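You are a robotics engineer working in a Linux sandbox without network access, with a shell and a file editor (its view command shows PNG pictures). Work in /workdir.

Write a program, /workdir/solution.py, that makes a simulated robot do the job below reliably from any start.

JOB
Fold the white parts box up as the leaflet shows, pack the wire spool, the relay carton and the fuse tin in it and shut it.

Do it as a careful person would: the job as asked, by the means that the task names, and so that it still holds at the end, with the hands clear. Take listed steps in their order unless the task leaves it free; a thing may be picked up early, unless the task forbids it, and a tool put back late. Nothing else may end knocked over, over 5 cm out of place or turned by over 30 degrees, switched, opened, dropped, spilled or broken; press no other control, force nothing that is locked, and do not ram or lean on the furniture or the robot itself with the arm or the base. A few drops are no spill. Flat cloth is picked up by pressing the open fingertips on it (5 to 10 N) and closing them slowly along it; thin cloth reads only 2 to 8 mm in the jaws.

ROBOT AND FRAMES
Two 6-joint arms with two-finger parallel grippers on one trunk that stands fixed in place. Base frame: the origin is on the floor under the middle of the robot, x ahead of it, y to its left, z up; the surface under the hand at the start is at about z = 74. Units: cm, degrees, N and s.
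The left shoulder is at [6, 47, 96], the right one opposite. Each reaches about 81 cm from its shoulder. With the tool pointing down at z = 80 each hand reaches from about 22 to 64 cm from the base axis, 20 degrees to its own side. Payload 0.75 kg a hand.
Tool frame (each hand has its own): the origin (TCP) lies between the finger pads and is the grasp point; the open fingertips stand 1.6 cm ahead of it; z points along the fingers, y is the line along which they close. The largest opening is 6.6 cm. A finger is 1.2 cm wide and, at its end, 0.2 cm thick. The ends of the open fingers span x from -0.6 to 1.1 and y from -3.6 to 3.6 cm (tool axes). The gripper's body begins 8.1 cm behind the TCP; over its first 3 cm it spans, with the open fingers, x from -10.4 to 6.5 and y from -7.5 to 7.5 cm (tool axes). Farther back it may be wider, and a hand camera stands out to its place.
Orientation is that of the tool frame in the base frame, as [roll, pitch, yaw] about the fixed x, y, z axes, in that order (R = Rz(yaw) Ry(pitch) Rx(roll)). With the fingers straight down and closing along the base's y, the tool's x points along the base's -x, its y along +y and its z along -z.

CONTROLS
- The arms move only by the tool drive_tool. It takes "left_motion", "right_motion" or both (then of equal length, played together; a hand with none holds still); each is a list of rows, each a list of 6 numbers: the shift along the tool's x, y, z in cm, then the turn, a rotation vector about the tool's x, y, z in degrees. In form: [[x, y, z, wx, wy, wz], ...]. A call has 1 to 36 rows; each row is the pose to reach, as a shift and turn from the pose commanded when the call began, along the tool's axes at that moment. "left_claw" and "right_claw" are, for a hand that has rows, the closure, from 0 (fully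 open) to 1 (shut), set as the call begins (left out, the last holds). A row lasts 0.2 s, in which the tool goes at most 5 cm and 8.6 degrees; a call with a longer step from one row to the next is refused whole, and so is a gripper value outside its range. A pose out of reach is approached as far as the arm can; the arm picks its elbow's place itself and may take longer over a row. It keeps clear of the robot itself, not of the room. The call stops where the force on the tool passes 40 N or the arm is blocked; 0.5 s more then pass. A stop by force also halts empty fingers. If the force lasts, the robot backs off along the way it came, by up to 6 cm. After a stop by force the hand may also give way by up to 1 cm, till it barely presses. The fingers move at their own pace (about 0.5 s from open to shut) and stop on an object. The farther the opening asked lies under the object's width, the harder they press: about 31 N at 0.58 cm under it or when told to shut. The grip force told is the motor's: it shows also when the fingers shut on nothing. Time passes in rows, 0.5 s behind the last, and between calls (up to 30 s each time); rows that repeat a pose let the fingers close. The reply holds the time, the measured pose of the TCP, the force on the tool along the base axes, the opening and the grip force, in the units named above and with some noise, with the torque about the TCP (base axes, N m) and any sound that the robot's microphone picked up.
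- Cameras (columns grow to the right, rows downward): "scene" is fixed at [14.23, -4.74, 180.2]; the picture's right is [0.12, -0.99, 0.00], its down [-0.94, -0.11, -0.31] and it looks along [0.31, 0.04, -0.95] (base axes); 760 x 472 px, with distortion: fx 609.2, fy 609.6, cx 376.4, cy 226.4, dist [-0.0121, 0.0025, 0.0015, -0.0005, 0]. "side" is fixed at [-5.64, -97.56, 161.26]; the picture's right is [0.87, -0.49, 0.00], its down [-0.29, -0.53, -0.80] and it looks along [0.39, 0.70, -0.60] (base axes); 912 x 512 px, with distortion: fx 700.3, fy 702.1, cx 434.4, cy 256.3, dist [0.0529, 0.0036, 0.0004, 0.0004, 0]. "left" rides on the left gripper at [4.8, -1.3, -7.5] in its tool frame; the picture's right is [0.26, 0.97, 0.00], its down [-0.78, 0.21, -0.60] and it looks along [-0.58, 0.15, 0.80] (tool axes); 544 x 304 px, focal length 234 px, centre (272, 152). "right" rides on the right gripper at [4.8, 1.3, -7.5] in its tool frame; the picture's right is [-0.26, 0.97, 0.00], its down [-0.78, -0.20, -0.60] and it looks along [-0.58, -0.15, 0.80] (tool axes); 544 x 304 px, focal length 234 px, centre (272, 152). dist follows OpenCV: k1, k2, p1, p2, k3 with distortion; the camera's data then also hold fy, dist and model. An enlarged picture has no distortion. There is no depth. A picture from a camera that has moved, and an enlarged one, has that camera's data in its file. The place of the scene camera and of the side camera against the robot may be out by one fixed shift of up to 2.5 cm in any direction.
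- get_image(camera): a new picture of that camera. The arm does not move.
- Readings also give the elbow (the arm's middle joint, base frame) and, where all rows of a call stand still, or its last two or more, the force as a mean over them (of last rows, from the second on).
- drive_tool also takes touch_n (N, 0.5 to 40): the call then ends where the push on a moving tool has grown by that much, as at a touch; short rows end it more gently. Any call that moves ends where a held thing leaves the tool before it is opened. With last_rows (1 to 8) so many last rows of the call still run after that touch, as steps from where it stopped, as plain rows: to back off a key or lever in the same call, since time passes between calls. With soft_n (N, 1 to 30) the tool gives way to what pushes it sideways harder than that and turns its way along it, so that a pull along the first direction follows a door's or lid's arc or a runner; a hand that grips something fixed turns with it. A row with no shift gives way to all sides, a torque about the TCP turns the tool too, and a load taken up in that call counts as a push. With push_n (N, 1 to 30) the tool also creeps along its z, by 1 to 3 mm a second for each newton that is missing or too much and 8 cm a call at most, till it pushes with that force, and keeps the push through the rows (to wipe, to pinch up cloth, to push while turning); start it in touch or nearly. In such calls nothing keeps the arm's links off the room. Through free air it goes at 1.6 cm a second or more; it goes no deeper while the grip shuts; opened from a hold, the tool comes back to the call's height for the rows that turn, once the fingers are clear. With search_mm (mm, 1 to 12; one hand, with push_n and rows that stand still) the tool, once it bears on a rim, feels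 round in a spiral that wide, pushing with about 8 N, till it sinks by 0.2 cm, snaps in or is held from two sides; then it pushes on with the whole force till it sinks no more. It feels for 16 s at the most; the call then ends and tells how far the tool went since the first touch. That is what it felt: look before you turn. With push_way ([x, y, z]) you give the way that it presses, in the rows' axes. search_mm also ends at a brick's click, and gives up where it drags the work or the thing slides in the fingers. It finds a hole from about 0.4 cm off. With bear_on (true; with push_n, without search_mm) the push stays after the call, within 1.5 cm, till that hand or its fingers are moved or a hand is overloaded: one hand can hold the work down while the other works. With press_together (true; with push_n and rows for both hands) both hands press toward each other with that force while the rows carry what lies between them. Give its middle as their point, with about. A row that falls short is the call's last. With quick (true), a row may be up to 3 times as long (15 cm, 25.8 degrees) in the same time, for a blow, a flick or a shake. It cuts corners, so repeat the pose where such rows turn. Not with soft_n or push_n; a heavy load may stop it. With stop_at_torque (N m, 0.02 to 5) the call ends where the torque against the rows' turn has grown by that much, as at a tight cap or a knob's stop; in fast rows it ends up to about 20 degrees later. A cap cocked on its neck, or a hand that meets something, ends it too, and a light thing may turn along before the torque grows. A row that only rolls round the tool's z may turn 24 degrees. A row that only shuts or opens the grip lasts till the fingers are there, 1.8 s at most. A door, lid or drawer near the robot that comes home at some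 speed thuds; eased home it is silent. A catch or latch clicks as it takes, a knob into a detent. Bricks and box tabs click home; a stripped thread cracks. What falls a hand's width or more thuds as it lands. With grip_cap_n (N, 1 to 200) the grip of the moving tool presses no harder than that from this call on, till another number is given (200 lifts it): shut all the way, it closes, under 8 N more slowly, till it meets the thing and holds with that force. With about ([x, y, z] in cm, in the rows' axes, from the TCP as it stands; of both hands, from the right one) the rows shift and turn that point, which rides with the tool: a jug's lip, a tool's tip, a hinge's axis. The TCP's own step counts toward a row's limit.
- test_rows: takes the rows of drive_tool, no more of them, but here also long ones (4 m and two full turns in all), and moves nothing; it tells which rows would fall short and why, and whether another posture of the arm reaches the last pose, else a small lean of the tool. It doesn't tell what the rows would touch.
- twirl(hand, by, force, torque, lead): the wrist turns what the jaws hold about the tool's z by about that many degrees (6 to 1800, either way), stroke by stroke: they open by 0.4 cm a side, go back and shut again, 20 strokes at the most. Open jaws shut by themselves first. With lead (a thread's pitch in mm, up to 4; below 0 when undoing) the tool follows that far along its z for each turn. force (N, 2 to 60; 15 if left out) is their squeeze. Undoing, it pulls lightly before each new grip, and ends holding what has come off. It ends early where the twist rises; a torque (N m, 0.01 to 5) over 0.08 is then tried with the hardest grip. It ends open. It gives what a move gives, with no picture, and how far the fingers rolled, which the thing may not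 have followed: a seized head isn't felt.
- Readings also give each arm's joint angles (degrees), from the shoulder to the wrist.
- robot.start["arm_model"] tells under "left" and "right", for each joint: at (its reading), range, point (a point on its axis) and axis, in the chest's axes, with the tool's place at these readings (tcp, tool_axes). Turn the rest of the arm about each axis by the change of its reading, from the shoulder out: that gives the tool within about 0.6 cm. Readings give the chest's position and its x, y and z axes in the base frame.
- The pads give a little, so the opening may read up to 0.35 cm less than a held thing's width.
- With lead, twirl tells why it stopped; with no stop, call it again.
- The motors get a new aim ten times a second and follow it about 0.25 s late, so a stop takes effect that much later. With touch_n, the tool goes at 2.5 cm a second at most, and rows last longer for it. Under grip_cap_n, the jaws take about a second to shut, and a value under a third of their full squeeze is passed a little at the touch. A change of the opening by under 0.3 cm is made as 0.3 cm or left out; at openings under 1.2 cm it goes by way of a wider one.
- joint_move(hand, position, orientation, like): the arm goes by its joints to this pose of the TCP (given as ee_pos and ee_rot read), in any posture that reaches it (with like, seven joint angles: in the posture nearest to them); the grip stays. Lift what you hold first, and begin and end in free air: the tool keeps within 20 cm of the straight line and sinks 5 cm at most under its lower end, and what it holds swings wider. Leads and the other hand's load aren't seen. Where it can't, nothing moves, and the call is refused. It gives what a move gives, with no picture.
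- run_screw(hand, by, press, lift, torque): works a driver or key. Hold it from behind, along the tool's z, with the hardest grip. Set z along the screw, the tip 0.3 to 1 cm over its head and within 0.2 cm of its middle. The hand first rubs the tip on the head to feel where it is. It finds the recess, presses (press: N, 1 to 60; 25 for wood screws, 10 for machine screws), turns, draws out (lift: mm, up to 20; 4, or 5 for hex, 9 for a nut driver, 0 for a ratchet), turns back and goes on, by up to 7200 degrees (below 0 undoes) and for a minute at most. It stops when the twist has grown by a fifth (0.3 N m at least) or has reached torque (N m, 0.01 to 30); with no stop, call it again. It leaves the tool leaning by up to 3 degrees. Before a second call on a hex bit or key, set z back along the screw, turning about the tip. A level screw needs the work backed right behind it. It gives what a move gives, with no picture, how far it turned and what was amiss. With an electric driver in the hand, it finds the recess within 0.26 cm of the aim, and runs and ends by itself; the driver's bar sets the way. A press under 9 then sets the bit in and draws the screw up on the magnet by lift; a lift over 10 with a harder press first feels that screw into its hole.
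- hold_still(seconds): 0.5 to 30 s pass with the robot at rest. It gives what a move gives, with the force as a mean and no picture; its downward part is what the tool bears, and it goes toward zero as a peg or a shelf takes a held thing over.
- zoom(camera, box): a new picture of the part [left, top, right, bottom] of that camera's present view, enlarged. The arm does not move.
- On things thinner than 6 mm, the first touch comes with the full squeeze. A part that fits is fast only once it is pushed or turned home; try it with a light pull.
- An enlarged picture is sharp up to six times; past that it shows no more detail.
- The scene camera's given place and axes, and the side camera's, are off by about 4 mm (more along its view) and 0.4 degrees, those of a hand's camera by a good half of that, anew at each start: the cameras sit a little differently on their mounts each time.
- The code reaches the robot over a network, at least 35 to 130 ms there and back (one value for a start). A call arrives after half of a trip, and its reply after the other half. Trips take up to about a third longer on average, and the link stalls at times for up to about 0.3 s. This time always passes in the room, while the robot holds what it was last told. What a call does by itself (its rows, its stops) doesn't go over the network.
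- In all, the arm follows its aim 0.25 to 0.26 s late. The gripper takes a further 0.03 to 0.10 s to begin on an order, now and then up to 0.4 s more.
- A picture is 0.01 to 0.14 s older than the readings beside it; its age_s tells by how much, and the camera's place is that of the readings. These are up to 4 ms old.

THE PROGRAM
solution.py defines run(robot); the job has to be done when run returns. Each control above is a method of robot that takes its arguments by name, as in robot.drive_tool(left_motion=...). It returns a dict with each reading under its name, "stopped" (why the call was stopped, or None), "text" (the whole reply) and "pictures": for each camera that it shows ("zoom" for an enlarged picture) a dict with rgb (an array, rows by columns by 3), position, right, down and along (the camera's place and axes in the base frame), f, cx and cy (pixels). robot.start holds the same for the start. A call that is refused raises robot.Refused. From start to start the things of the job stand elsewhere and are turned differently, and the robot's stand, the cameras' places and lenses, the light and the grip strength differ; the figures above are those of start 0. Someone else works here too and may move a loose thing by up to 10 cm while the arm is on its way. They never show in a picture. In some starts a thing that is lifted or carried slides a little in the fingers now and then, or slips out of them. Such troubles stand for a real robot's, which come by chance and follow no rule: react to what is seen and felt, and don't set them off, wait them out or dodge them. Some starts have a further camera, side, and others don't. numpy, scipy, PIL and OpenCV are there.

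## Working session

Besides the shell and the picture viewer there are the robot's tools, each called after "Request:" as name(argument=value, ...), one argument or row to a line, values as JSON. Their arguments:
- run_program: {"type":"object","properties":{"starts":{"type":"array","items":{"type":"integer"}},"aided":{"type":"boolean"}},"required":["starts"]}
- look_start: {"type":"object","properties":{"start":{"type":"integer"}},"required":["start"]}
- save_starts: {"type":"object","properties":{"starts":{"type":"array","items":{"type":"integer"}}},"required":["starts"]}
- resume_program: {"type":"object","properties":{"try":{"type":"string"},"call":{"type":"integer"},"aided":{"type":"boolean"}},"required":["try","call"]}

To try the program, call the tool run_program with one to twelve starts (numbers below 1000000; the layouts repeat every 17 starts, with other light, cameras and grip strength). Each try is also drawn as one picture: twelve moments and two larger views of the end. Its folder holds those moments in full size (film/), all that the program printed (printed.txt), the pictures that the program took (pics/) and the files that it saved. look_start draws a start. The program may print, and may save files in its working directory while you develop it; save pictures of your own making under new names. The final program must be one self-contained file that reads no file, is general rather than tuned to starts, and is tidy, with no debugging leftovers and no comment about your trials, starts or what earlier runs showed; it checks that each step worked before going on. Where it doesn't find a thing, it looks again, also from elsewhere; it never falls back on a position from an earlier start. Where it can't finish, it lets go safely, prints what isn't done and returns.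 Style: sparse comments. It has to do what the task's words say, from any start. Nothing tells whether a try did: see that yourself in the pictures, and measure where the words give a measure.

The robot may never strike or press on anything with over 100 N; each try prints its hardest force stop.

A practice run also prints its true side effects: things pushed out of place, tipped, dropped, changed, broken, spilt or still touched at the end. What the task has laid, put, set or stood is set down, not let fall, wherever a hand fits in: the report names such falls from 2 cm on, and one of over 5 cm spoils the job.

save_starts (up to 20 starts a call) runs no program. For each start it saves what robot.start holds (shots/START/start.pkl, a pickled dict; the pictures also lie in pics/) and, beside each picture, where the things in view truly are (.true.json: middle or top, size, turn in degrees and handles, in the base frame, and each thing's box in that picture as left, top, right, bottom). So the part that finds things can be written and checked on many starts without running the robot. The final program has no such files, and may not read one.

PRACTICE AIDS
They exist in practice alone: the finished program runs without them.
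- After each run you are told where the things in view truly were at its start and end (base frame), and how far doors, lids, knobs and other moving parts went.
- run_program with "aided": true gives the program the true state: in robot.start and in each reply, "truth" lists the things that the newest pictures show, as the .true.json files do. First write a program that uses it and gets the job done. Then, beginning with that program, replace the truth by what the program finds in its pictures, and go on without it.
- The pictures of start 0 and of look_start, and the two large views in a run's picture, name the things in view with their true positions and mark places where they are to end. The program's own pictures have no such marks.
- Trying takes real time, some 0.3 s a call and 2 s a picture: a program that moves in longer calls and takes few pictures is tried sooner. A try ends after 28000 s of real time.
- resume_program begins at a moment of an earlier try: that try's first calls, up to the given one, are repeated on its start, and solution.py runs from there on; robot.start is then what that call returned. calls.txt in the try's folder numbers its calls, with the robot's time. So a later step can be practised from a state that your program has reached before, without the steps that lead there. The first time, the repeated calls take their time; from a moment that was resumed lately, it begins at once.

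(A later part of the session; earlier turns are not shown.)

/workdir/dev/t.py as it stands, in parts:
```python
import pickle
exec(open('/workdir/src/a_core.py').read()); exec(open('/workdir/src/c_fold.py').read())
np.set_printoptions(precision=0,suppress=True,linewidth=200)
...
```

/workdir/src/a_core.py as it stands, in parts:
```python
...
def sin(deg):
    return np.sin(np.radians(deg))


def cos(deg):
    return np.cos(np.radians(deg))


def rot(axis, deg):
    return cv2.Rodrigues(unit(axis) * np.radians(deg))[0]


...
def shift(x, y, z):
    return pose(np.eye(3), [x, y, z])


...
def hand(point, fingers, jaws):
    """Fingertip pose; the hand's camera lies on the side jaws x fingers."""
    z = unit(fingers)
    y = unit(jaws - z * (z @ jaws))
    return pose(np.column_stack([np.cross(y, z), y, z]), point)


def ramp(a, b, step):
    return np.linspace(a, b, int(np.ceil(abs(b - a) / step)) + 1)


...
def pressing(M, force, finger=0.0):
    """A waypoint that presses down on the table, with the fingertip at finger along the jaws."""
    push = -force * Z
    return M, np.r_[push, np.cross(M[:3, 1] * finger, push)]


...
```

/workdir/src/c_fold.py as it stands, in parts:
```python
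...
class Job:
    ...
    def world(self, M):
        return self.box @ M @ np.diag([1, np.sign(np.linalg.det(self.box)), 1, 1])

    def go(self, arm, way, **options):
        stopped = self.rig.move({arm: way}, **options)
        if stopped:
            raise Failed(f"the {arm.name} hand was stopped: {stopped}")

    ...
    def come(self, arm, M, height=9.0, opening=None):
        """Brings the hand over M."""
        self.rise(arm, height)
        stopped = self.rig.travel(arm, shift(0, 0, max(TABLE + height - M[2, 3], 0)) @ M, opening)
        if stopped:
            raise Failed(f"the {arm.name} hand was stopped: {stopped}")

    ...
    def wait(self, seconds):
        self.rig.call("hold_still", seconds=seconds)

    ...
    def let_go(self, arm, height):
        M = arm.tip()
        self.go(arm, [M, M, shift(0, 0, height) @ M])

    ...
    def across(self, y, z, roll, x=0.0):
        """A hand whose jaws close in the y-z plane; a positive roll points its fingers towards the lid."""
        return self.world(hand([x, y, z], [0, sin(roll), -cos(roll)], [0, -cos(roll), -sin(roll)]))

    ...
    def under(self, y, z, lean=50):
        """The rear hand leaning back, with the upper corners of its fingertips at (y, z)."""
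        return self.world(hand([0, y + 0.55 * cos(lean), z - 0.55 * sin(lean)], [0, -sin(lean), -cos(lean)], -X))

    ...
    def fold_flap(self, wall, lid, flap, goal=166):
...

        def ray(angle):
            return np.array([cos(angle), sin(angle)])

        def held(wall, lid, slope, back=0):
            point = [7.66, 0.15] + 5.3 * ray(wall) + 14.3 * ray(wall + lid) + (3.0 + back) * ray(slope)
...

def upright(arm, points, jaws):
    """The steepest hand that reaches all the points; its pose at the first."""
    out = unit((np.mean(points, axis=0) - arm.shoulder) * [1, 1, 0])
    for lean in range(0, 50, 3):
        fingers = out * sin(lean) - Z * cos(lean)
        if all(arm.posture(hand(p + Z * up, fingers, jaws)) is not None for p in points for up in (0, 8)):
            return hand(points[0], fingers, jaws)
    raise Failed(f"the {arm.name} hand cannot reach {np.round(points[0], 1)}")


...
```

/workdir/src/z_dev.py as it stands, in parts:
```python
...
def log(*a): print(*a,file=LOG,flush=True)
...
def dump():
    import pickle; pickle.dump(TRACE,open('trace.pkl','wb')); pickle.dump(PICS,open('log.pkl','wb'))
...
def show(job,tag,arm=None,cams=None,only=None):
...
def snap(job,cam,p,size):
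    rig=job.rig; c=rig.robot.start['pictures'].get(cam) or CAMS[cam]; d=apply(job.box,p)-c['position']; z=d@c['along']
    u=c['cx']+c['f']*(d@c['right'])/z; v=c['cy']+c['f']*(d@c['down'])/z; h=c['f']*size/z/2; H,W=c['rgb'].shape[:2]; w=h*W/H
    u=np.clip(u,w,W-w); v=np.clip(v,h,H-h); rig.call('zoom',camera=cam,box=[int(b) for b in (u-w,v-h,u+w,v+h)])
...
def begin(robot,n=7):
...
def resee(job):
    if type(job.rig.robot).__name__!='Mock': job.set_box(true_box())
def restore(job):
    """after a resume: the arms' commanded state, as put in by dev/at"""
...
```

Request:
resume_program(
  try="045_start7",
  call=238,
  aided=true,
)

```text
start 7: the program ran to its end; ended at 589 s after 19 calls; force stops 0; side effects: parcel roll is still touched; picture: runs/046_start7/film.png
truly, at the start (base frame, cm): white parts box middle [46.0, -1.4, 74.1], turned 172.0 degrees; wire spool middle [38.2, 43.4, 74.9], turned 162.0 degrees; white parts box inside top [45.9, -1.6, 74.3], turned 172.0 degrees; relay carton middle [58.8, -34.5, 74.9], turned 71.0 degrees; fuse tin middle [65.6, -20.0, 74.8], turned 46.0 degrees; white parts box right front ear middle [36.2, 10.3, 74.1], turned to -0.0 degrees (shut 90.0, open 0.0); white parts box right lid wing middle [32.9, -20.2, 74.1], turned to 0.0 degrees (shut 90.0, open 0.0); white parts box lid middle [43.1, -21.4, 74.1], turned to 0.0 degrees (shut 90.0, open 0.0); white parts box right side middle [34.8, 0.2, 74.1], turned to -0.0 degrees (shut 90.0, open 0.0); white parts box lid flap middle [41.8, -30.6, 74.1], turned to 0.0 degrees (shut 90.0, open 0.0); white parts box wall top middle [47.9, 11.7, 74.1], turned to -0.0 degrees (shut 90.0, open 0.0); white parts box front wall middle [47.4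, 8.8, 74.1], turned to -0.0 degrees (shut 90.0, open 0.0); white parts box right back ear middle [33.3, -10.0, 74.1], turned to 0.0 degrees (shut 90.0, open 0.0); white parts box inner wall middle [48.3, 14.7, 74.1], turned to -0.0 degrees (shut 90.0, open 0.0); white parts box back wall middle [44.5, -11.7, 74.1], turned to -0.0 degrees (shut 90.0, open 0.0); white parts box left lid wing middle [53.2, -23.1, 74.1], turned to 0.0 degrees (shut 90.0, open 0.0)
truly, at the end (base frame, cm): white parts box middle [37.5, -2.8, 74.1], turned -177.0 degrees; wire spool middle [38.2, 43.4, 74.9], turned 162.0 degrees; white parts box inside top [37.6, -3.0, 74.3], turned -177.0 degrees; relay carton middle [58.8, -34.5, 74.9], turned 71.0 degrees; fuse tin middle [65.6, -20.0, 74.8], turned 46.0 degrees; white parts box wall top middle [37.1, 4.5, 79.5], turned to 80.4 degrees (shut 90.0, open 0.0); white parts box front wall middle [37.1, 4.8, 76.8], turned to 89.6 degrees (shut 90.0, open 0.0); white parts box inner wall middle [37.1, 4.1, 76.9], turned to 98.8 degrees (shut 90.0, open 0.0); white parts box lid flap middle [39.1, -29.6, 76.8], turned to 99.9 degrees (shut 90.0, open 0.0); white parts box right side middle [29.0, -3.3, 76.8], turned to 91.1 degrees (shut 90.0, open 0.0); white parts box left side middle [46.2, -2.3, 76.8], turned to 88.8 degrees (shut 90.0, open 0.0); white parts box lid middle [38.7, -22.9, 74.5], turned to -0.9 degrees (shut 90.0, open 0.0); white parts box left lid wing middle [47.0, -22.7, 76.5], turned to 87.4 degrees (shut 90.0, open 0.0); white parts box right lid wing middle [30.4, -23.7, 76.5], turned to 87.1 degrees (shut 90.0, open 0.0); white parts box right back ear middle [32.3, -10.6, 76.7], turned to 87.1 degrees (shut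 90.0, open 0.0); white parts box left back ear middle [43.7, -9.9, 76.9], turned to 88.4 degrees (shut 90.0, open 0.0)
truly, parts that move: white parts box right front ear turns from 90 (shut) to 0 (open) degrees: -0 at the start, -0 to -0 on the way, -0 at the end; white parts box right lid wing turns from 90 (shut) to 0 (open) degrees: 0 at the start, 0 to 146.2 on the way, 87.1 at the end; white parts box lid turns from 90 (shut) to 0 (open) degrees: 0 at the start, -6.8 to 14.5 on the way, -0.9 at the end; white parts box right side turns from 90 (shut) to 0 (open) degrees: -0 at the start, -0 to 91.5 on the way, 91.1 at the end; white parts box lid flap turns from 90 (shut) to 0 (open) degrees: 0 at the start, -27.9 to 166.9 on the way, 99.9 at the end; white parts box wall top turns from 90 (shut) to 0 (open) degrees: -0 at the start, -0 to 82.4 on the way, 80.4 at the end; white parts box front wall turns from 90 (shut) to 0 (open) degrees: -0 at the start, -0 to 90.5 on the way, 89.6 at the end; white parts box right back ear turns from 90 (shut) to 0 (open) degrees: 0 at the start, -8.6 to 146.3 on the way, 87.1 at the end
```

```bash
cd /workdir; dev/o Lfe Rfe fw wt iw; python3 dev/mont.py 46 3 640 1.0 side zoom
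```

```text
3 now: 37.5,-2.8,-177.0 bw=43 Lbe=88 Ls=89 lid=-2 flap=-4 Rbe=88 Rw=87 Rs=91 | [ 8.6 23.3 21.3] err [-0.19  0.15 -0.14] r [-0. -0.  0.] F [ 0. -0. -2.] op 2.5
8 flap taken: 37.5,-2.8,-177.0 bw?=43 Lbe=88 Lw=87 Ls=89 lid=-2 flap=-4 Rbe=88 Rw=87 Rs=91 | [ 0.3 24.8 14.7] err [ 0.32  0.02 -0.16] r [-0. -0. -0.] F [-1.  1.  1.] op 0.2
11 laid back: 37.5,-2.8,-177.0 bw=1 Lbe?=88 Lw=87 Ls=89 lid=-1 flap=99 Rbe=87 Rw=87 Rs=91 | [ 0.1 26.8  3.2] err [0.12 0.11 0.08] r [-0. -0.  0.] F [2. 2. 1.] op 0.2
15 flap bent: 37.5,-2.8,-177.0 bw=1 Lbe=88 Lw=87 Ls=89 lid=-1 flap=167 Rbe?=87 Rw=87 Rs=91 | [ 0.  22.9  1. ] err [ 0.01  0.11 -0.07] r [-0.  0. -0.] F [1. 2. 3.] op 2.42
18 flap free: 37.5,-2.8,-177.0 bw?=1 Lbe=88 Lw=87 Ls=89 lid=-1 flap=100 Rbe=87 Rw=87 Rs=91 | [-0.1 27.6 11.9] err [-0.06  0.13 -0.11] r [ 0. -0.  0.] F [-0.  0. -1.] op 5.03
/workdir/runs/046_start7
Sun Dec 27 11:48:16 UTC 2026
```

View /workdir/v/m.png

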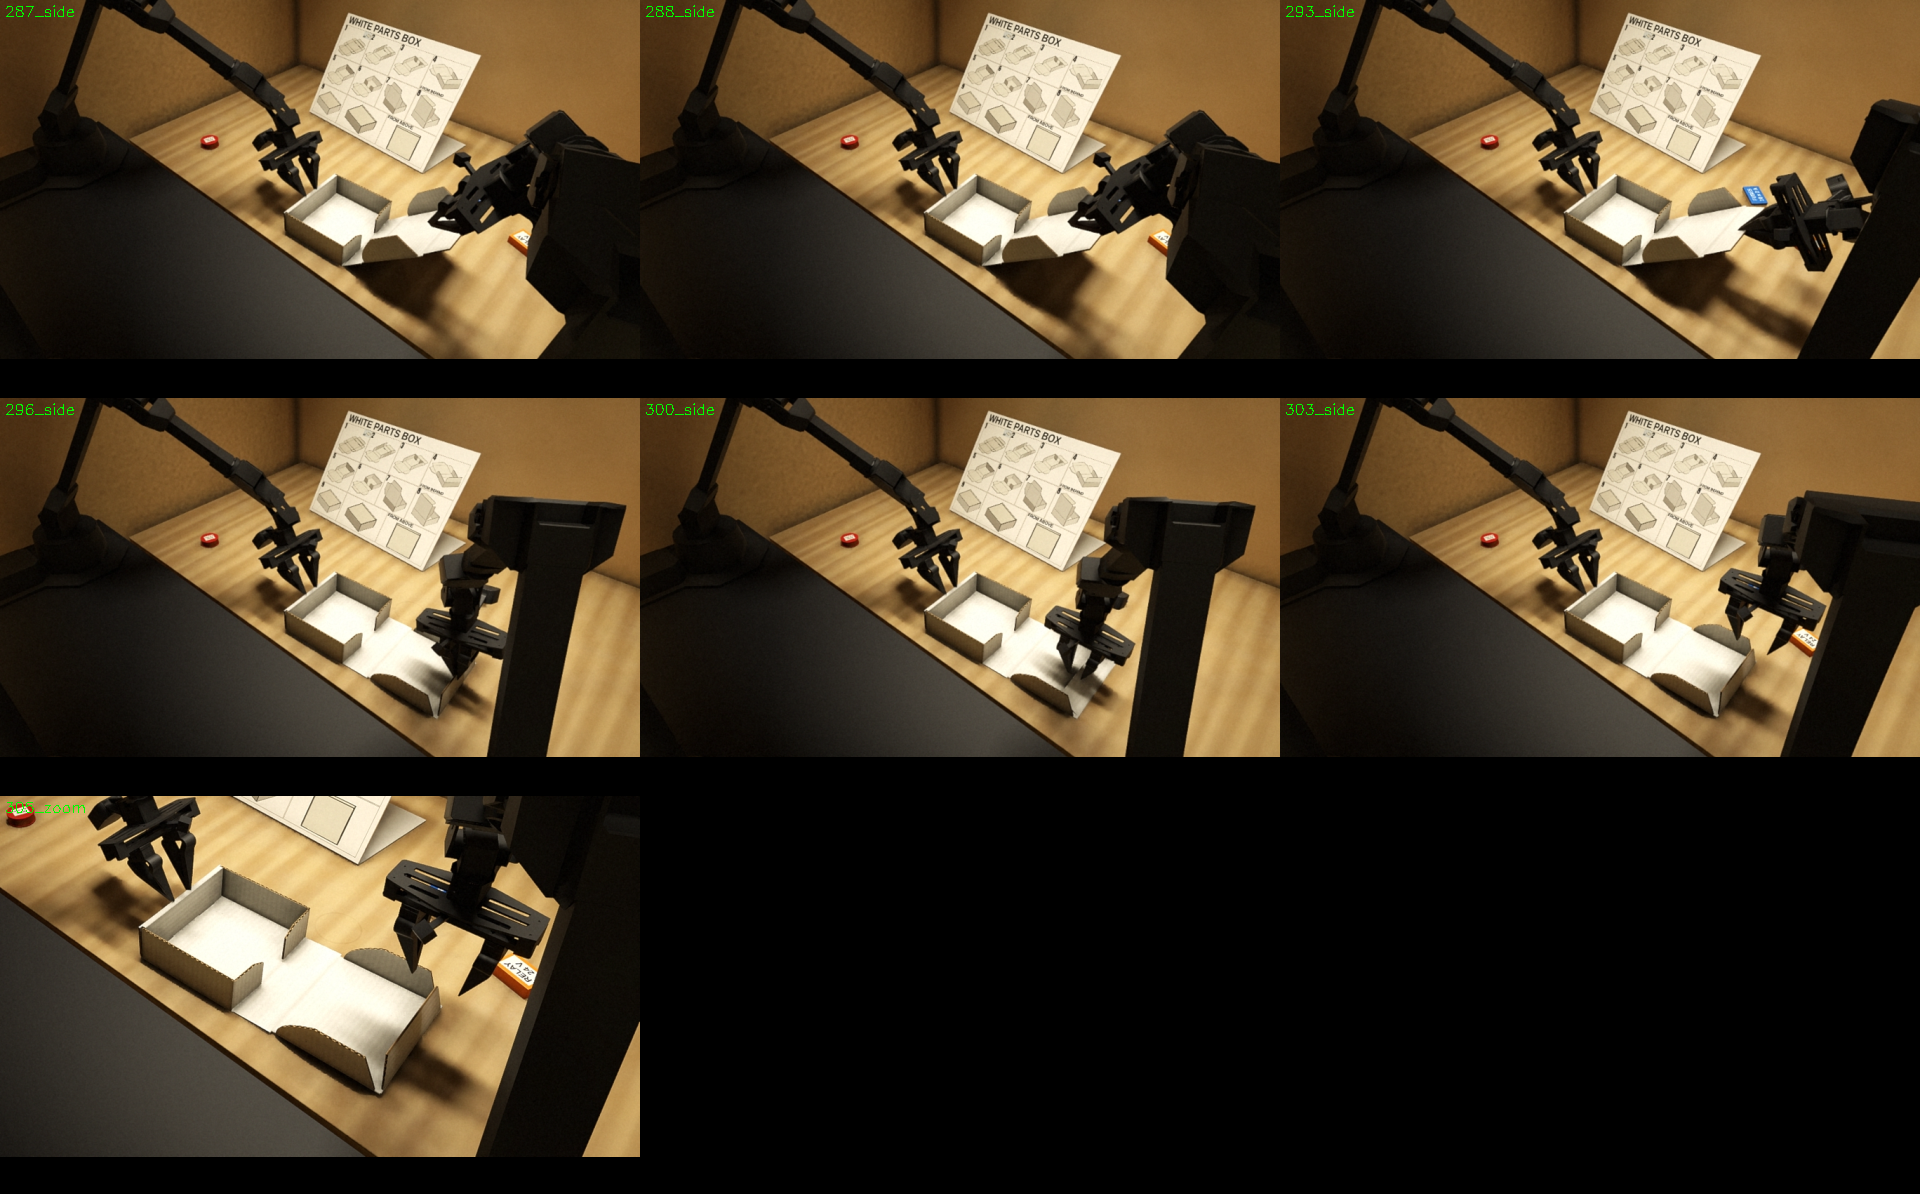

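```bash
cd /workdir; python3 - <<'E'
s=open('src/c_fold.py').read()
b=s.index("def upright(")
s=s[:b].rstrip('\n')+'''

    def lift_lid(self, flap=100):
        arm = self.rear

        def held(wall):
            return self.across(*([7.66, 0.15] + 19.6 * ray(wall) + 3.0 * ray(wall + flap)), wall + flap - 90)

        self.come(arm, held(0), 9, 4)
        self.go(arm, [held(0)], step=1.5)
        self.go(arm, [arm.goal] * 7, opening=0, cap=20)
        self.go(arm, [held(a) for a in ramp(0, 45, 4)])
        self.wait(5)
        if DEBUG: show(self, 'lifted', arm, ['side'])
        self.go(arm, [held(a) for a in ramp(45, 28, 4)])
        self.go(arm, [arm.goal] * 3 + [arm.goal @ shift(0, 0, -5)], opening=4)
        if DEBUG: show(self, 'lid free', arm, ['side'])

    def on_lid(self, wall, lid, radius, clear=0.0):
        """The rear hand's fingertips on the outside of the lid."""
        slope = wall + lid
        point = [7.66, 0.15] + 5.3 * ray(wall) + radius * ray(slope)
        point += ray(slope - 90) * (0.15 + 0.55 * abs(sin(slope - 130)) + clear)
        return self.world(hand([0, *point], [0, -sin(50), -cos(50)], -X))

    def shut(self, wall):
        arm = self.rear
        self.come(arm, self.on_lid(wall, 0, 22, 2), 20, 3)
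        self.go(arm, [self.on_lid(wall, 0, 18, 2), self.on_lid(wall, 0, 13, 1.5)], step=1.5)
        self.go(arm, [self.on_lid(w, (w - wall) * 0.15, np.interp(w, (wall, 70), (13, 10))) for w in ramp(wall, 90, 4)])
        if DEBUG: show(self, 'up', arm, ['side'])
        for part in (ramp(12, 40, 4), ramp(40, 55, 3), ramp(55, 68, 3), ramp(68, 80, 3), ramp(80, 90, 2)):
            self.go(arm, [self.on_lid(np.interp(a, (50, 65, 78, 88), (90, 86, 86, 90)), a, 10) for a in part])
            if DEBUG: show(self, 'closing', arm, ['side', 'scene'])
        self.go(arm, [pressing(arm.goal, 6)] * 3)
        if DEBUG: show(self, 'pressed', arm, ['side', 'scene'])
        self.wait(10)
        self.let_go(arm, 4)
        if DEBUG: show(self, 'let go', arm, ['side', 'scene'])


'''+s[b:]
s=s.replace('''        def ray(angle):
            return np.array([cos(angle), sin(angle)])

''','')
open('src/c_fold.py','w').write(s)
s=open('src/a_core.py').read()
s=s.replace('''def rot(axis''','''def ray(deg):
    return np.array([cos(deg), sin(deg)])


def rot(axis''',1)
open('src/a_core.py','w').write(s)
E
dev/at 46
cat > dev/x8.py <<'E'
DEBUG=True
def ang(n,d): return TRUTH[n]['now'] if type(JOB[0].rig.robot).__name__!='Mock' else d
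def run(robot):
    job=begin(robot); restore(job); rig=job.rig; F,L=job.front,job.rear
    try:
        job.lift_lid(); show(job,'now',L,['scene']); resee(job)
        job.shut(ang('back wall',25)); snap(job,'side',[0,0,3],25); job.wait(20); show(job,'later',L,['side','scene'])
    except Failed as e: log('FAILED',e); print(e)
    finally: dump()
E
dev/mk x8.py 7; grep -E "^wing|FAIL" /tmp/mock/out.txt
```

```text
046_start7 call 257
calls 42 time 40 {}
```

Request:
resume_program(
  try="046_start7",
  call=257,
  aided=true,
)

```text
start 7: the program ran to its end; ended at 668 s after 43 calls; force stops 0; side effects: parcel roll is still touched; picture: runs/047_start7/film.png
truly, at the start (base frame, cm): white parts box middle [46.0, -1.4, 74.1], turned 172.0 degrees; wire spool middle [38.2, 43.4, 74.9], turned 162.0 degrees; white parts box inside top [45.9, -1.6, 74.3], turned 172.0 degrees; relay carton middle [58.8, -34.5, 74.9], turned 71.0 degrees; fuse tin middle [65.6, -20.0, 74.8], turned 46.0 degrees; white parts box right front ear middle [36.2, 10.3, 74.1], turned to -0.0 degrees (shut 90.0, open 0.0); white parts box right lid wing middle [32.9, -20.2, 74.1], turned to 0.0 degrees (shut 90.0, open 0.0); white parts box lid middle [43.1, -21.4, 74.1], turned to 0.0 degrees (shut 90.0, open 0.0); white parts box right side middle [34.8, 0.2, 74.1], turned to -0.0 degrees (shut 90.0, open 0.0); white parts box lid flap middle [41.8, -30.6, 74.1], turned to 0.0 degrees (shut 90.0, open 0.0); white parts box wall top middle [47.9, 11.7, 74.1], turned to -0.0 degrees (shut 90.0, open 0.0); white parts box front wall middle [47.4, 8.8, 74.1], turned to -0.0 degrees (shut 90.0, open 0.0); white parts box right back ear middle [33.3,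 -10.0, 74.1], turned to 0.0 degrees (shut 90.0, open 0.0); white parts box inner wall middle [48.3, 14.7, 74.1], turned to -0.0 degrees (shut 90.0, open 0.0); white parts box back wall middle [44.5, -11.7, 74.1], turned to -0.0 degrees (shut 90.0, open 0.0); white parts box left lid wing middle [53.2, -23.1, 74.1], turned to 0.0 degrees (shut 90.0, open 0.0)
truly, at the end (base frame, cm): white parts box middle [37.5, -2.9, 74.1], turned -176.0 degrees; wire spool middle [38.2, 43.4, 74.9], turned 162.0 degrees; white parts box inside top [37.6, -3.1, 74.3], turned -176.0 degrees; relay carton middle [58.8, -34.5, 74.9], turned 71.0 degrees; fuse tin middle [65.6, -20.0, 74.8], turned 46.0 degrees; white parts box wall top middle [37.1, 4.4, 79.5], turned to 80.3 degrees (shut 90.0, open 0.0); white parts box front wall middle [37.1, 4.7, 76.8], turned to 89.6 degrees (shut 90.0, open 0.0); white parts box inner wall middle [37.1, 4.0, 76.9], turned to 98.8 degrees (shut 90.0, open 0.0); white parts box right side middle [29.0, -3.5, 76.8], turned to 91.0 degrees (shut 90.0, open 0.0); white parts box left side middle [46.2, -2.4, 76.8], turned to 88.7 degrees (shut 90.0, open 0.0); white parts box right back ear middle [32.4, -10.7, 76.8], turned to 87.1 degrees (shut 90.0, open 0.0); white parts box left back ear middle [43.8, -10.0, 76.9], turned to 88.3 degrees (shut 90.0, open 0.0); white parts box back wall middle [38.2, -13.2, 74.7], turned to 11.7 degrees (shut 90.0, open 0.0); white parts box lid middle [38.8, -22.8, 76.6], turned to -0.3 degrees (shut 90.0, open 0.0); white parts box right lid wing middle [30.5, -23.2, 78.7], turned to 87.0 degrees (shut 90.0, open 0.0); white parts box left lid wing middle [47.1, -22.2, 78.7], turned to 87.3 degrees (shut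 90.0, open 0.0)
truly, parts that move: white parts box right front ear turns from 90 (shut) to 0 (open) degrees: -0 at the start, -0 to -0 on the way, -0 at the end; white parts box right lid wing turns from 90 (shut) to 0 (open) degrees: 0 at the start, 0 to 87.1 on the way, 87 at the end; white parts box lid turns from 90 (shut) to 0 (open) degrees: 0 at the start, -1.8 to 3.3 on the way, -0.3 at the end; white parts box right side turns from 90 (shut) to 0 (open) degrees: -0 at the start, -0 to 91.2 on the way, 91 at the end; white parts box lid flap turns from 90 (shut) to 0 (open) degrees: 0 at the start, -3.9 to 166.9 on the way, 113.5 at the end; white parts box wall top turns from 90 (shut) to 0 (open) degrees: -0 at the start, -0 to 80.4 on the way, 80.3 at the end; white parts box front wall turns from 90 (shut) to 0 (open) degrees: -0 at the start, -0 to 89.7 on the way, 89.6 at the end; white parts box right back ear turns from 90 (shut) to 0 (open) degrees: 0 at the start, 0 to 87.9 on the way, 87.1 at the end
```

```bash
cd /workdir; dev/o Lfe Rfe fw wt iw; python3 dev/mont.py 47 4 480 1.0 side zoom
```

```text
8 lifted: 37.6,-2.9,-176.0 bw=44 Lbe?=88 Lw=87 Ls=89 lid=3 flap=97 Rbe=88 Rw=87 Rs=91 | [-0.  19.1 15.8] err [-0.    0.09  0.08] r [-0. -0.  0.] F [3. 4. 1.] op 0.2
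11 lid free: 37.6,-2.9,-176.0 bw?=28 Lbe=88 Lw=87 Ls=89 flap=98 Rbe=87 Rw=87 Rs=91 | [ 0.1 20.1 15.7] err [0.08 0.04 0.06] r [-0. -0.  0.] F [ 2.  3. -0.] op 4.02
12 now: 37.6,-2.9,-176.0 bw?=28 Lbe=88 Lw=87 Ls=89 flap=98 Rbe=87 Rw=87 Rs=91 | [ 0.1 20.1 15.7] err [0.08 0.04 0.06] r [-0. -0.  0.] F [ 2.  3. -0.] op 4.02
17 up: 37.6,-2.9,-176.0 bw=12 Lbe=88 Lw=87 Ls=89 flap?=114 Rbe=87 Rw=87 Rs=91 | [-0.1  6.6 15.5] err [-0.06  0.11  0.15] r [-0. -0. -0.] F [3. 1. 1.] op 3.0
20 closing: 37.6,-2.9,-176.0 bw=12 Lbe=88 Lw=87 Ls=89 flap?=114 Rbe=87 Rw=87 Rs=91 | [ 0.1  1.5 13.2] err [0.06 0.13 0.02] r [-0. -0. -0.] F [3. 2. 1.] op 3.0
23 closing: 37.6,-2.9,-176.0 bw=12 Lbe=88 Lw=87 Ls=89 flap?=114 Rbe=87 Rw=87 Rs=91 | [-0.1 -0.  11.7] err [-0.06  0.08  0.05] r [-0. -0. -0.] F [2. 2. 3.] op 3.0
26 closing: 37.6,-2.9,-176.0 bw=12 Lbe=88 Lw=87 Ls=89 flap?=114 Rbe=87 Rw=87 Rs=91 | [-0.1 -0.6 10.1] err [-0.09  0.14 -0.02] r [-0.  0. -0.] F [2. 2. 2.] op 3.0
29 closing: 37.6,-2.9,-176.0 bw=12 Lbe=88 Lw=87 Ls=89 flap?=114 Rbe=87 Rw=87 Rs=91 | [-0.  -1.6  8.2] err [-0.03  0.08  0.03] r [-0. -0. -0.] F [3. 1. 1.] op 3.0
32 closing: 37.6,-2.9,-176.0 bw=12 Lbe=88 Lw=87 Ls=89 flap?=114 Rbe=87 Rw=87 Rs=91 | [-0.1 -2.2  6. ] err [-0.1   0.12 -0.04] r [-0.  0. -0.] F [2. 2. 2.] op 3.0
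35 pressed: 37.6,-2.9,-176.0 bw=12 Lbe=88 Lw=87 Ls=89 flap?=114 Rbe=87 Rw=87 Rs=91 | [ 0.5 -1.6  4.6] err [ 0.46  0.77 -1.39] r [2. 0. 1.] F [1. 1. 1.] op 3.0
39 let go: 37.6,-2.9,-176.0 bw=12 Lbe=88 Lw=87 Ls=89 flap?=114 Rbe=87 Rw=87 Rs=91 | [ 0.8 -1.5  8.2] err [ 0.25  0.09 -0.36] r [ 0. -0.  0.] F [-2. -2. -2.] op 3.0
43 later: 37.5,-2.9,-176.0 bw=12 Lbe=88 Lw=87 Ls=89 flap?=114 Rbe=87 Rw=87 Rs=91 | [ 0.7 -1.5  8.5] err [ 0.18  0.05 -0.  ] r [ 0. -0.  0.] F [-1. -1. -2.] op 3.0
/workdir/runs/047_start7
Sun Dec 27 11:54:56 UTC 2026
```

View /workdir/v/m.png

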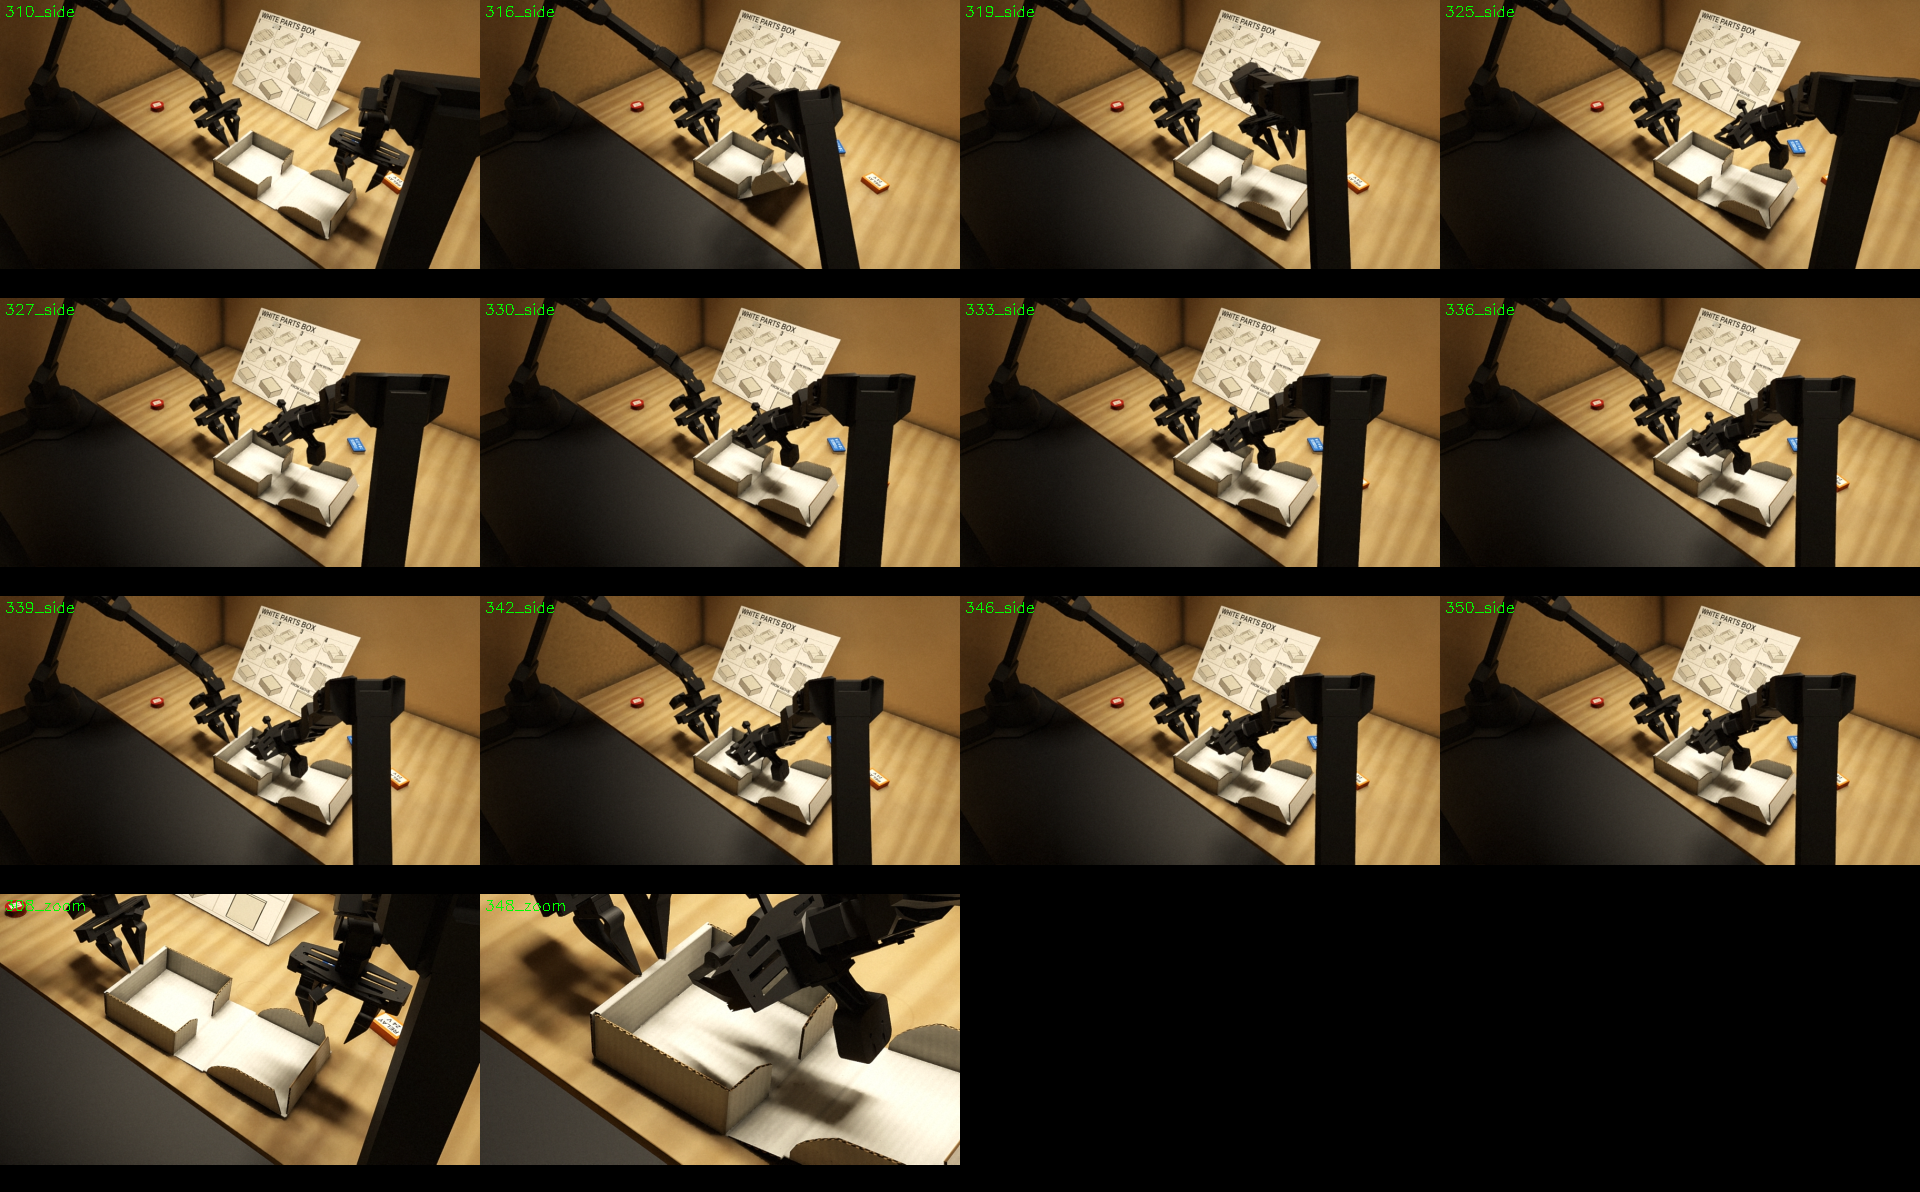

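```bash
cd /workdir; python3 - <<'E'
s=open('src/c_fold.py').read()
s=s.replace("for a in ramp(45, 28, 4)]","for a in ramp(45, 20, 4)]")
a=s.index("    def shut("); b=s.index("        if DEBUG: show(self, 'up'")
s=s[:a]+'''    def shut(self):
        arm = self.rear
        self.come(arm, self.under(30, 1.4), 14, 3)
        way = [self.under(30, 1.4), self.under(25.8, 1.4)]
        for a in ramp(8, 70, 4):
            way.append(self.under(*([7.66, 0] + np.interp(a, (8, 45, 70), (18.2, 17.5, 15.5)) * ray(a))))
        self.go(arm, way + [self.on_lid(w, 10, 10) for w in ramp(70, 90, 4)], step=1.5)
'''+s[b:]
open('src/c_fold.py','w').write(s)
E
sed -i "s/job.shut(ang('back wall',25))/job.shut()/" dev/x8.py; dev/mk x8.py 7; grep -E "^wing|FAIL" /tmp/mock/out.txt
```

```text
calls 41 time 40 {}
```

Request:
resume_program(
  try="046_start7",
  call=257,
  aided=true,
)

```text
start 7: the program ran to its end; ended at 630 s after 23 calls; force stops 1, the hardest at 40 N; side effects: parcel roll is still touched; parcel lid is still touched; picture: runs/048_start7/film.png
truly, at the start (base frame, cm): white parts box middle [46.0, -1.4, 74.1], turned 172.0 degrees; wire spool middle [38.2, 43.4, 74.9], turned 162.0 degrees; white parts box inside top [45.9, -1.6, 74.3], turned 172.0 degrees; relay carton middle [58.8, -34.5, 74.9], turned 71.0 degrees; fuse tin middle [65.6, -20.0, 74.8], turned 46.0 degrees; white parts box right front ear middle [36.2, 10.3, 74.1], turned to -0.0 degrees (shut 90.0, open 0.0); white parts box right lid wing middle [32.9, -20.2, 74.1], turned to 0.0 degrees (shut 90.0, open 0.0); white parts box lid middle [43.1, -21.4, 74.1], turned to 0.0 degrees (shut 90.0, open 0.0); white parts box right side middle [34.8, 0.2,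 74.1], turned to -0.0 degrees (shut 90.0, open 0.0); white parts box lid flap middle [41.8, -30.6, 74.1], turned to 0.0 degrees (shut 90.0, open 0.0); white parts box wall top middle [47.9, 11.7, 74.1], turned to -0.0 degrees (shut 90.0, open 0.0); white parts box front wall middle [47.4, 8.8, 74.1], turned to -0.0 degrees (shut 90.0, open 0.0); white parts box right back ear middle [33.3, -10.0, 74.1], turned to 0.0 degrees (shut 90.0, open 0.0); white parts box inner wall middle [48.3, 14.7, 74.1], turned to -0.0 degrees (shut 90.0, open 0.0); white parts box back wall middle [44.5, -11.7, 74.1], turned to -0.0 degrees (shut 90.0, open 0.0); white parts box left lid wing middle [53.2, -23.1, 74.1], turned to 0.0 degrees (shut 90.0, open 0.0)
truly, at the end (base frame, cm): white parts box middle [38.1, -2.6, 75.4], turned -176.0 degrees; wire spool middle [38.2, 43.4, 74.9], turned 162.0 degrees; white parts box inside top [38.1, -2.8, 75.6], turned -176.0 degrees; relay carton middle [58.8, -34.5, 74.9], turned 71.0 degrees; fuse tin middle [65.6, -20.0, 74.8], turned 46.0 degrees; white parts box wall top middle [37.5, 5.4, 79.5], turned to 80.3 degrees (shut 90.0, open 0.0); white parts box lid middle [38.2, -3.7, 86.5], turned to 39.3 degrees (shut 90.0, open 0.0); white parts box front wall middle [37.5, 5.3, 76.8], turned to 90.5 degrees (shut 90.0, open 0.0); white parts box inner wall middle [37.5, 4.6, 77.0], turned to 98.8 degrees (shut 90.0, open 0.0); white parts box lid flap middle [37.7, 2.9, 89.2], turned to 98.4 degrees (shut 90.0, open 0.0); white parts box left lid wing middle [46.3, -1.5, 85.1], turned to 87.4 degrees (shut 90.0, open 0.0); white parts box right lid wing middle [29.5, -2.9, 85.1], turned to 78.7 degrees (shut 90.0, open 0.0); white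 parts box back wall middle [38.6, -9.7, 79.3], turned to 91.3 degrees (shut 90.0, open 0.0); white parts box left back ear middle [44.5, -7.8, 79.1], turned to 113.6 degrees (shut 90.0, open 0.0); white parts box right side middle [29.4, -2.9, 78.0], turned to 88.7 degrees (shut 90.0, open 0.0); white parts box left side middle [46.7, -1.5, 78.0], turned to 88.8 degrees (shut 90.0, open 0.0)
truly, parts that move: white parts box right front ear turns from 90 (shut) to 0 (open) degrees: -0 at the start, -0 to -0 on the way, -0 at the end; white parts box right lid wing turns from 90 (shut) to 0 (open) degrees: 0 at the start, 0 to 87.1 on the way, 78.7 at the end; white parts box lid turns from 90 (shut) to 0 (open) degrees: 0 at the start, -1.4 to 39.6 on the way, 39.3 at the end; white parts box right side turns from 90 (shut) to 0 (open) degrees: -0 at the start, -0 to 91.1 on the way, 88.7 at the end; white parts box lid flap turns from 90 (shut) to 0 (open) degrees: 0 at the start, 0 to 100.4 on the way, 98.4 at the end; white parts box wall top turns from 90 (shut) to 0 (open) degrees: -0 at the start, -0 to 80.4 on the way, 80.3 at the end; white parts box front wall turns from 90 (shut) to 0 (open) degrees: -0 at the start, -0 to 90.6 on the way, 90.5 at the end; white parts box right back ear turns from 90 (shut) to 0 (open) degrees: 0 at the start, 0 to 87.9 on the way, 87.1 at the end
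the right hand was stopped: stopped in row 6 (right hand): the force on the tool passed its limit at 40 N (the readings are from after the stop); the commanded pose is now the measured one
```

```bash
cd /workdir; dev/o Lfe Rfe fw wt iw; python3 dev/mont.py 48 4 480 1.0 side zoom
```

```text
8 lifted: 37.6,-2.9,-176.0 bw=44 Lbe?=88 Lw=87 Ls=89 lid=3 flap=98 Rbe=88 Rw=87 Rs=91 | [ 0.  19.1 15.8] err [0.   0.07 0.06] r [ 0. -0.  0.] F [3. 3. 0.] op 0.2
11 lid free: 37.6,-2.9,-176.0 bw?=21 Lbe=88 Lw=87 Ls=89 flap=98 Rbe=87 Rw=87 Rs=91 | [ 0.1 22.1 13.9] err [0.07 0.03 0.1 ] r [ 0. -0.  0.] F [-1. -0. -2.] op 4.02
12 now: 37.6,-2.9,-176.0 bw?=21 Lbe=88 Lw=87 Ls=89 flap=98 Rbe=87 Rw=87 Rs=91 | [ 0.1 22.1 13.9] err [0.07 0.03 0.1 ] r [ 0. -0.  0.] F [-1. -0. -2.] op 4.02
16 up: 37.6,-2.9,-176.0 tilt 1 bw=90 Lbe=90 Lw=87 Ls=89 lid=8 flap=98 Rbe?=87 Rw=87 Rs=91 | [-0.1  6.4 15.3] err [-0.11  0.09 -0.07] r [ 0. -0. -0.] F [2. 2. 1.] op 3.0
19 closing: 37.6,-2.9,-176.0 tilt 1 bw=90 Lbe=90 Lw=87 Ls=89 lid=37 flap=98 Rbe?=87 Rw=87 Rs=91 | [-0.3  1.6 13.3] err [-0.31  0.29  0.07] r [-0. -0. -0.] F [2. 3. 1.] op 3.0
22 closing: 37.8,-2.8,-176.0 tilt 6 bw=91 Lbe=98 Lw=87 Ls=89 lid=40 flap=98 Rbe?=87 Rw=85 Rs=91 | [-0.7  0.1 13.6] err [-0.72  0.18  2.  ] r [-2.  0. -0.] F [13. 19. 21.] op 3.12
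  !! 23 ['stopped in row 6 (right hand): the force on the tool passed its limit at 40 N (the readings are from after the stop); the commanded pose is now the measured one']
FAILED the right hand was stopped: stopped in row 6 (right hand): the force on the tool passed its limit at 40 N (the readings are from after the stop); the commanded pose is now the measured one
/workdir/runs/048_start7
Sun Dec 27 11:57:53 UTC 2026
```

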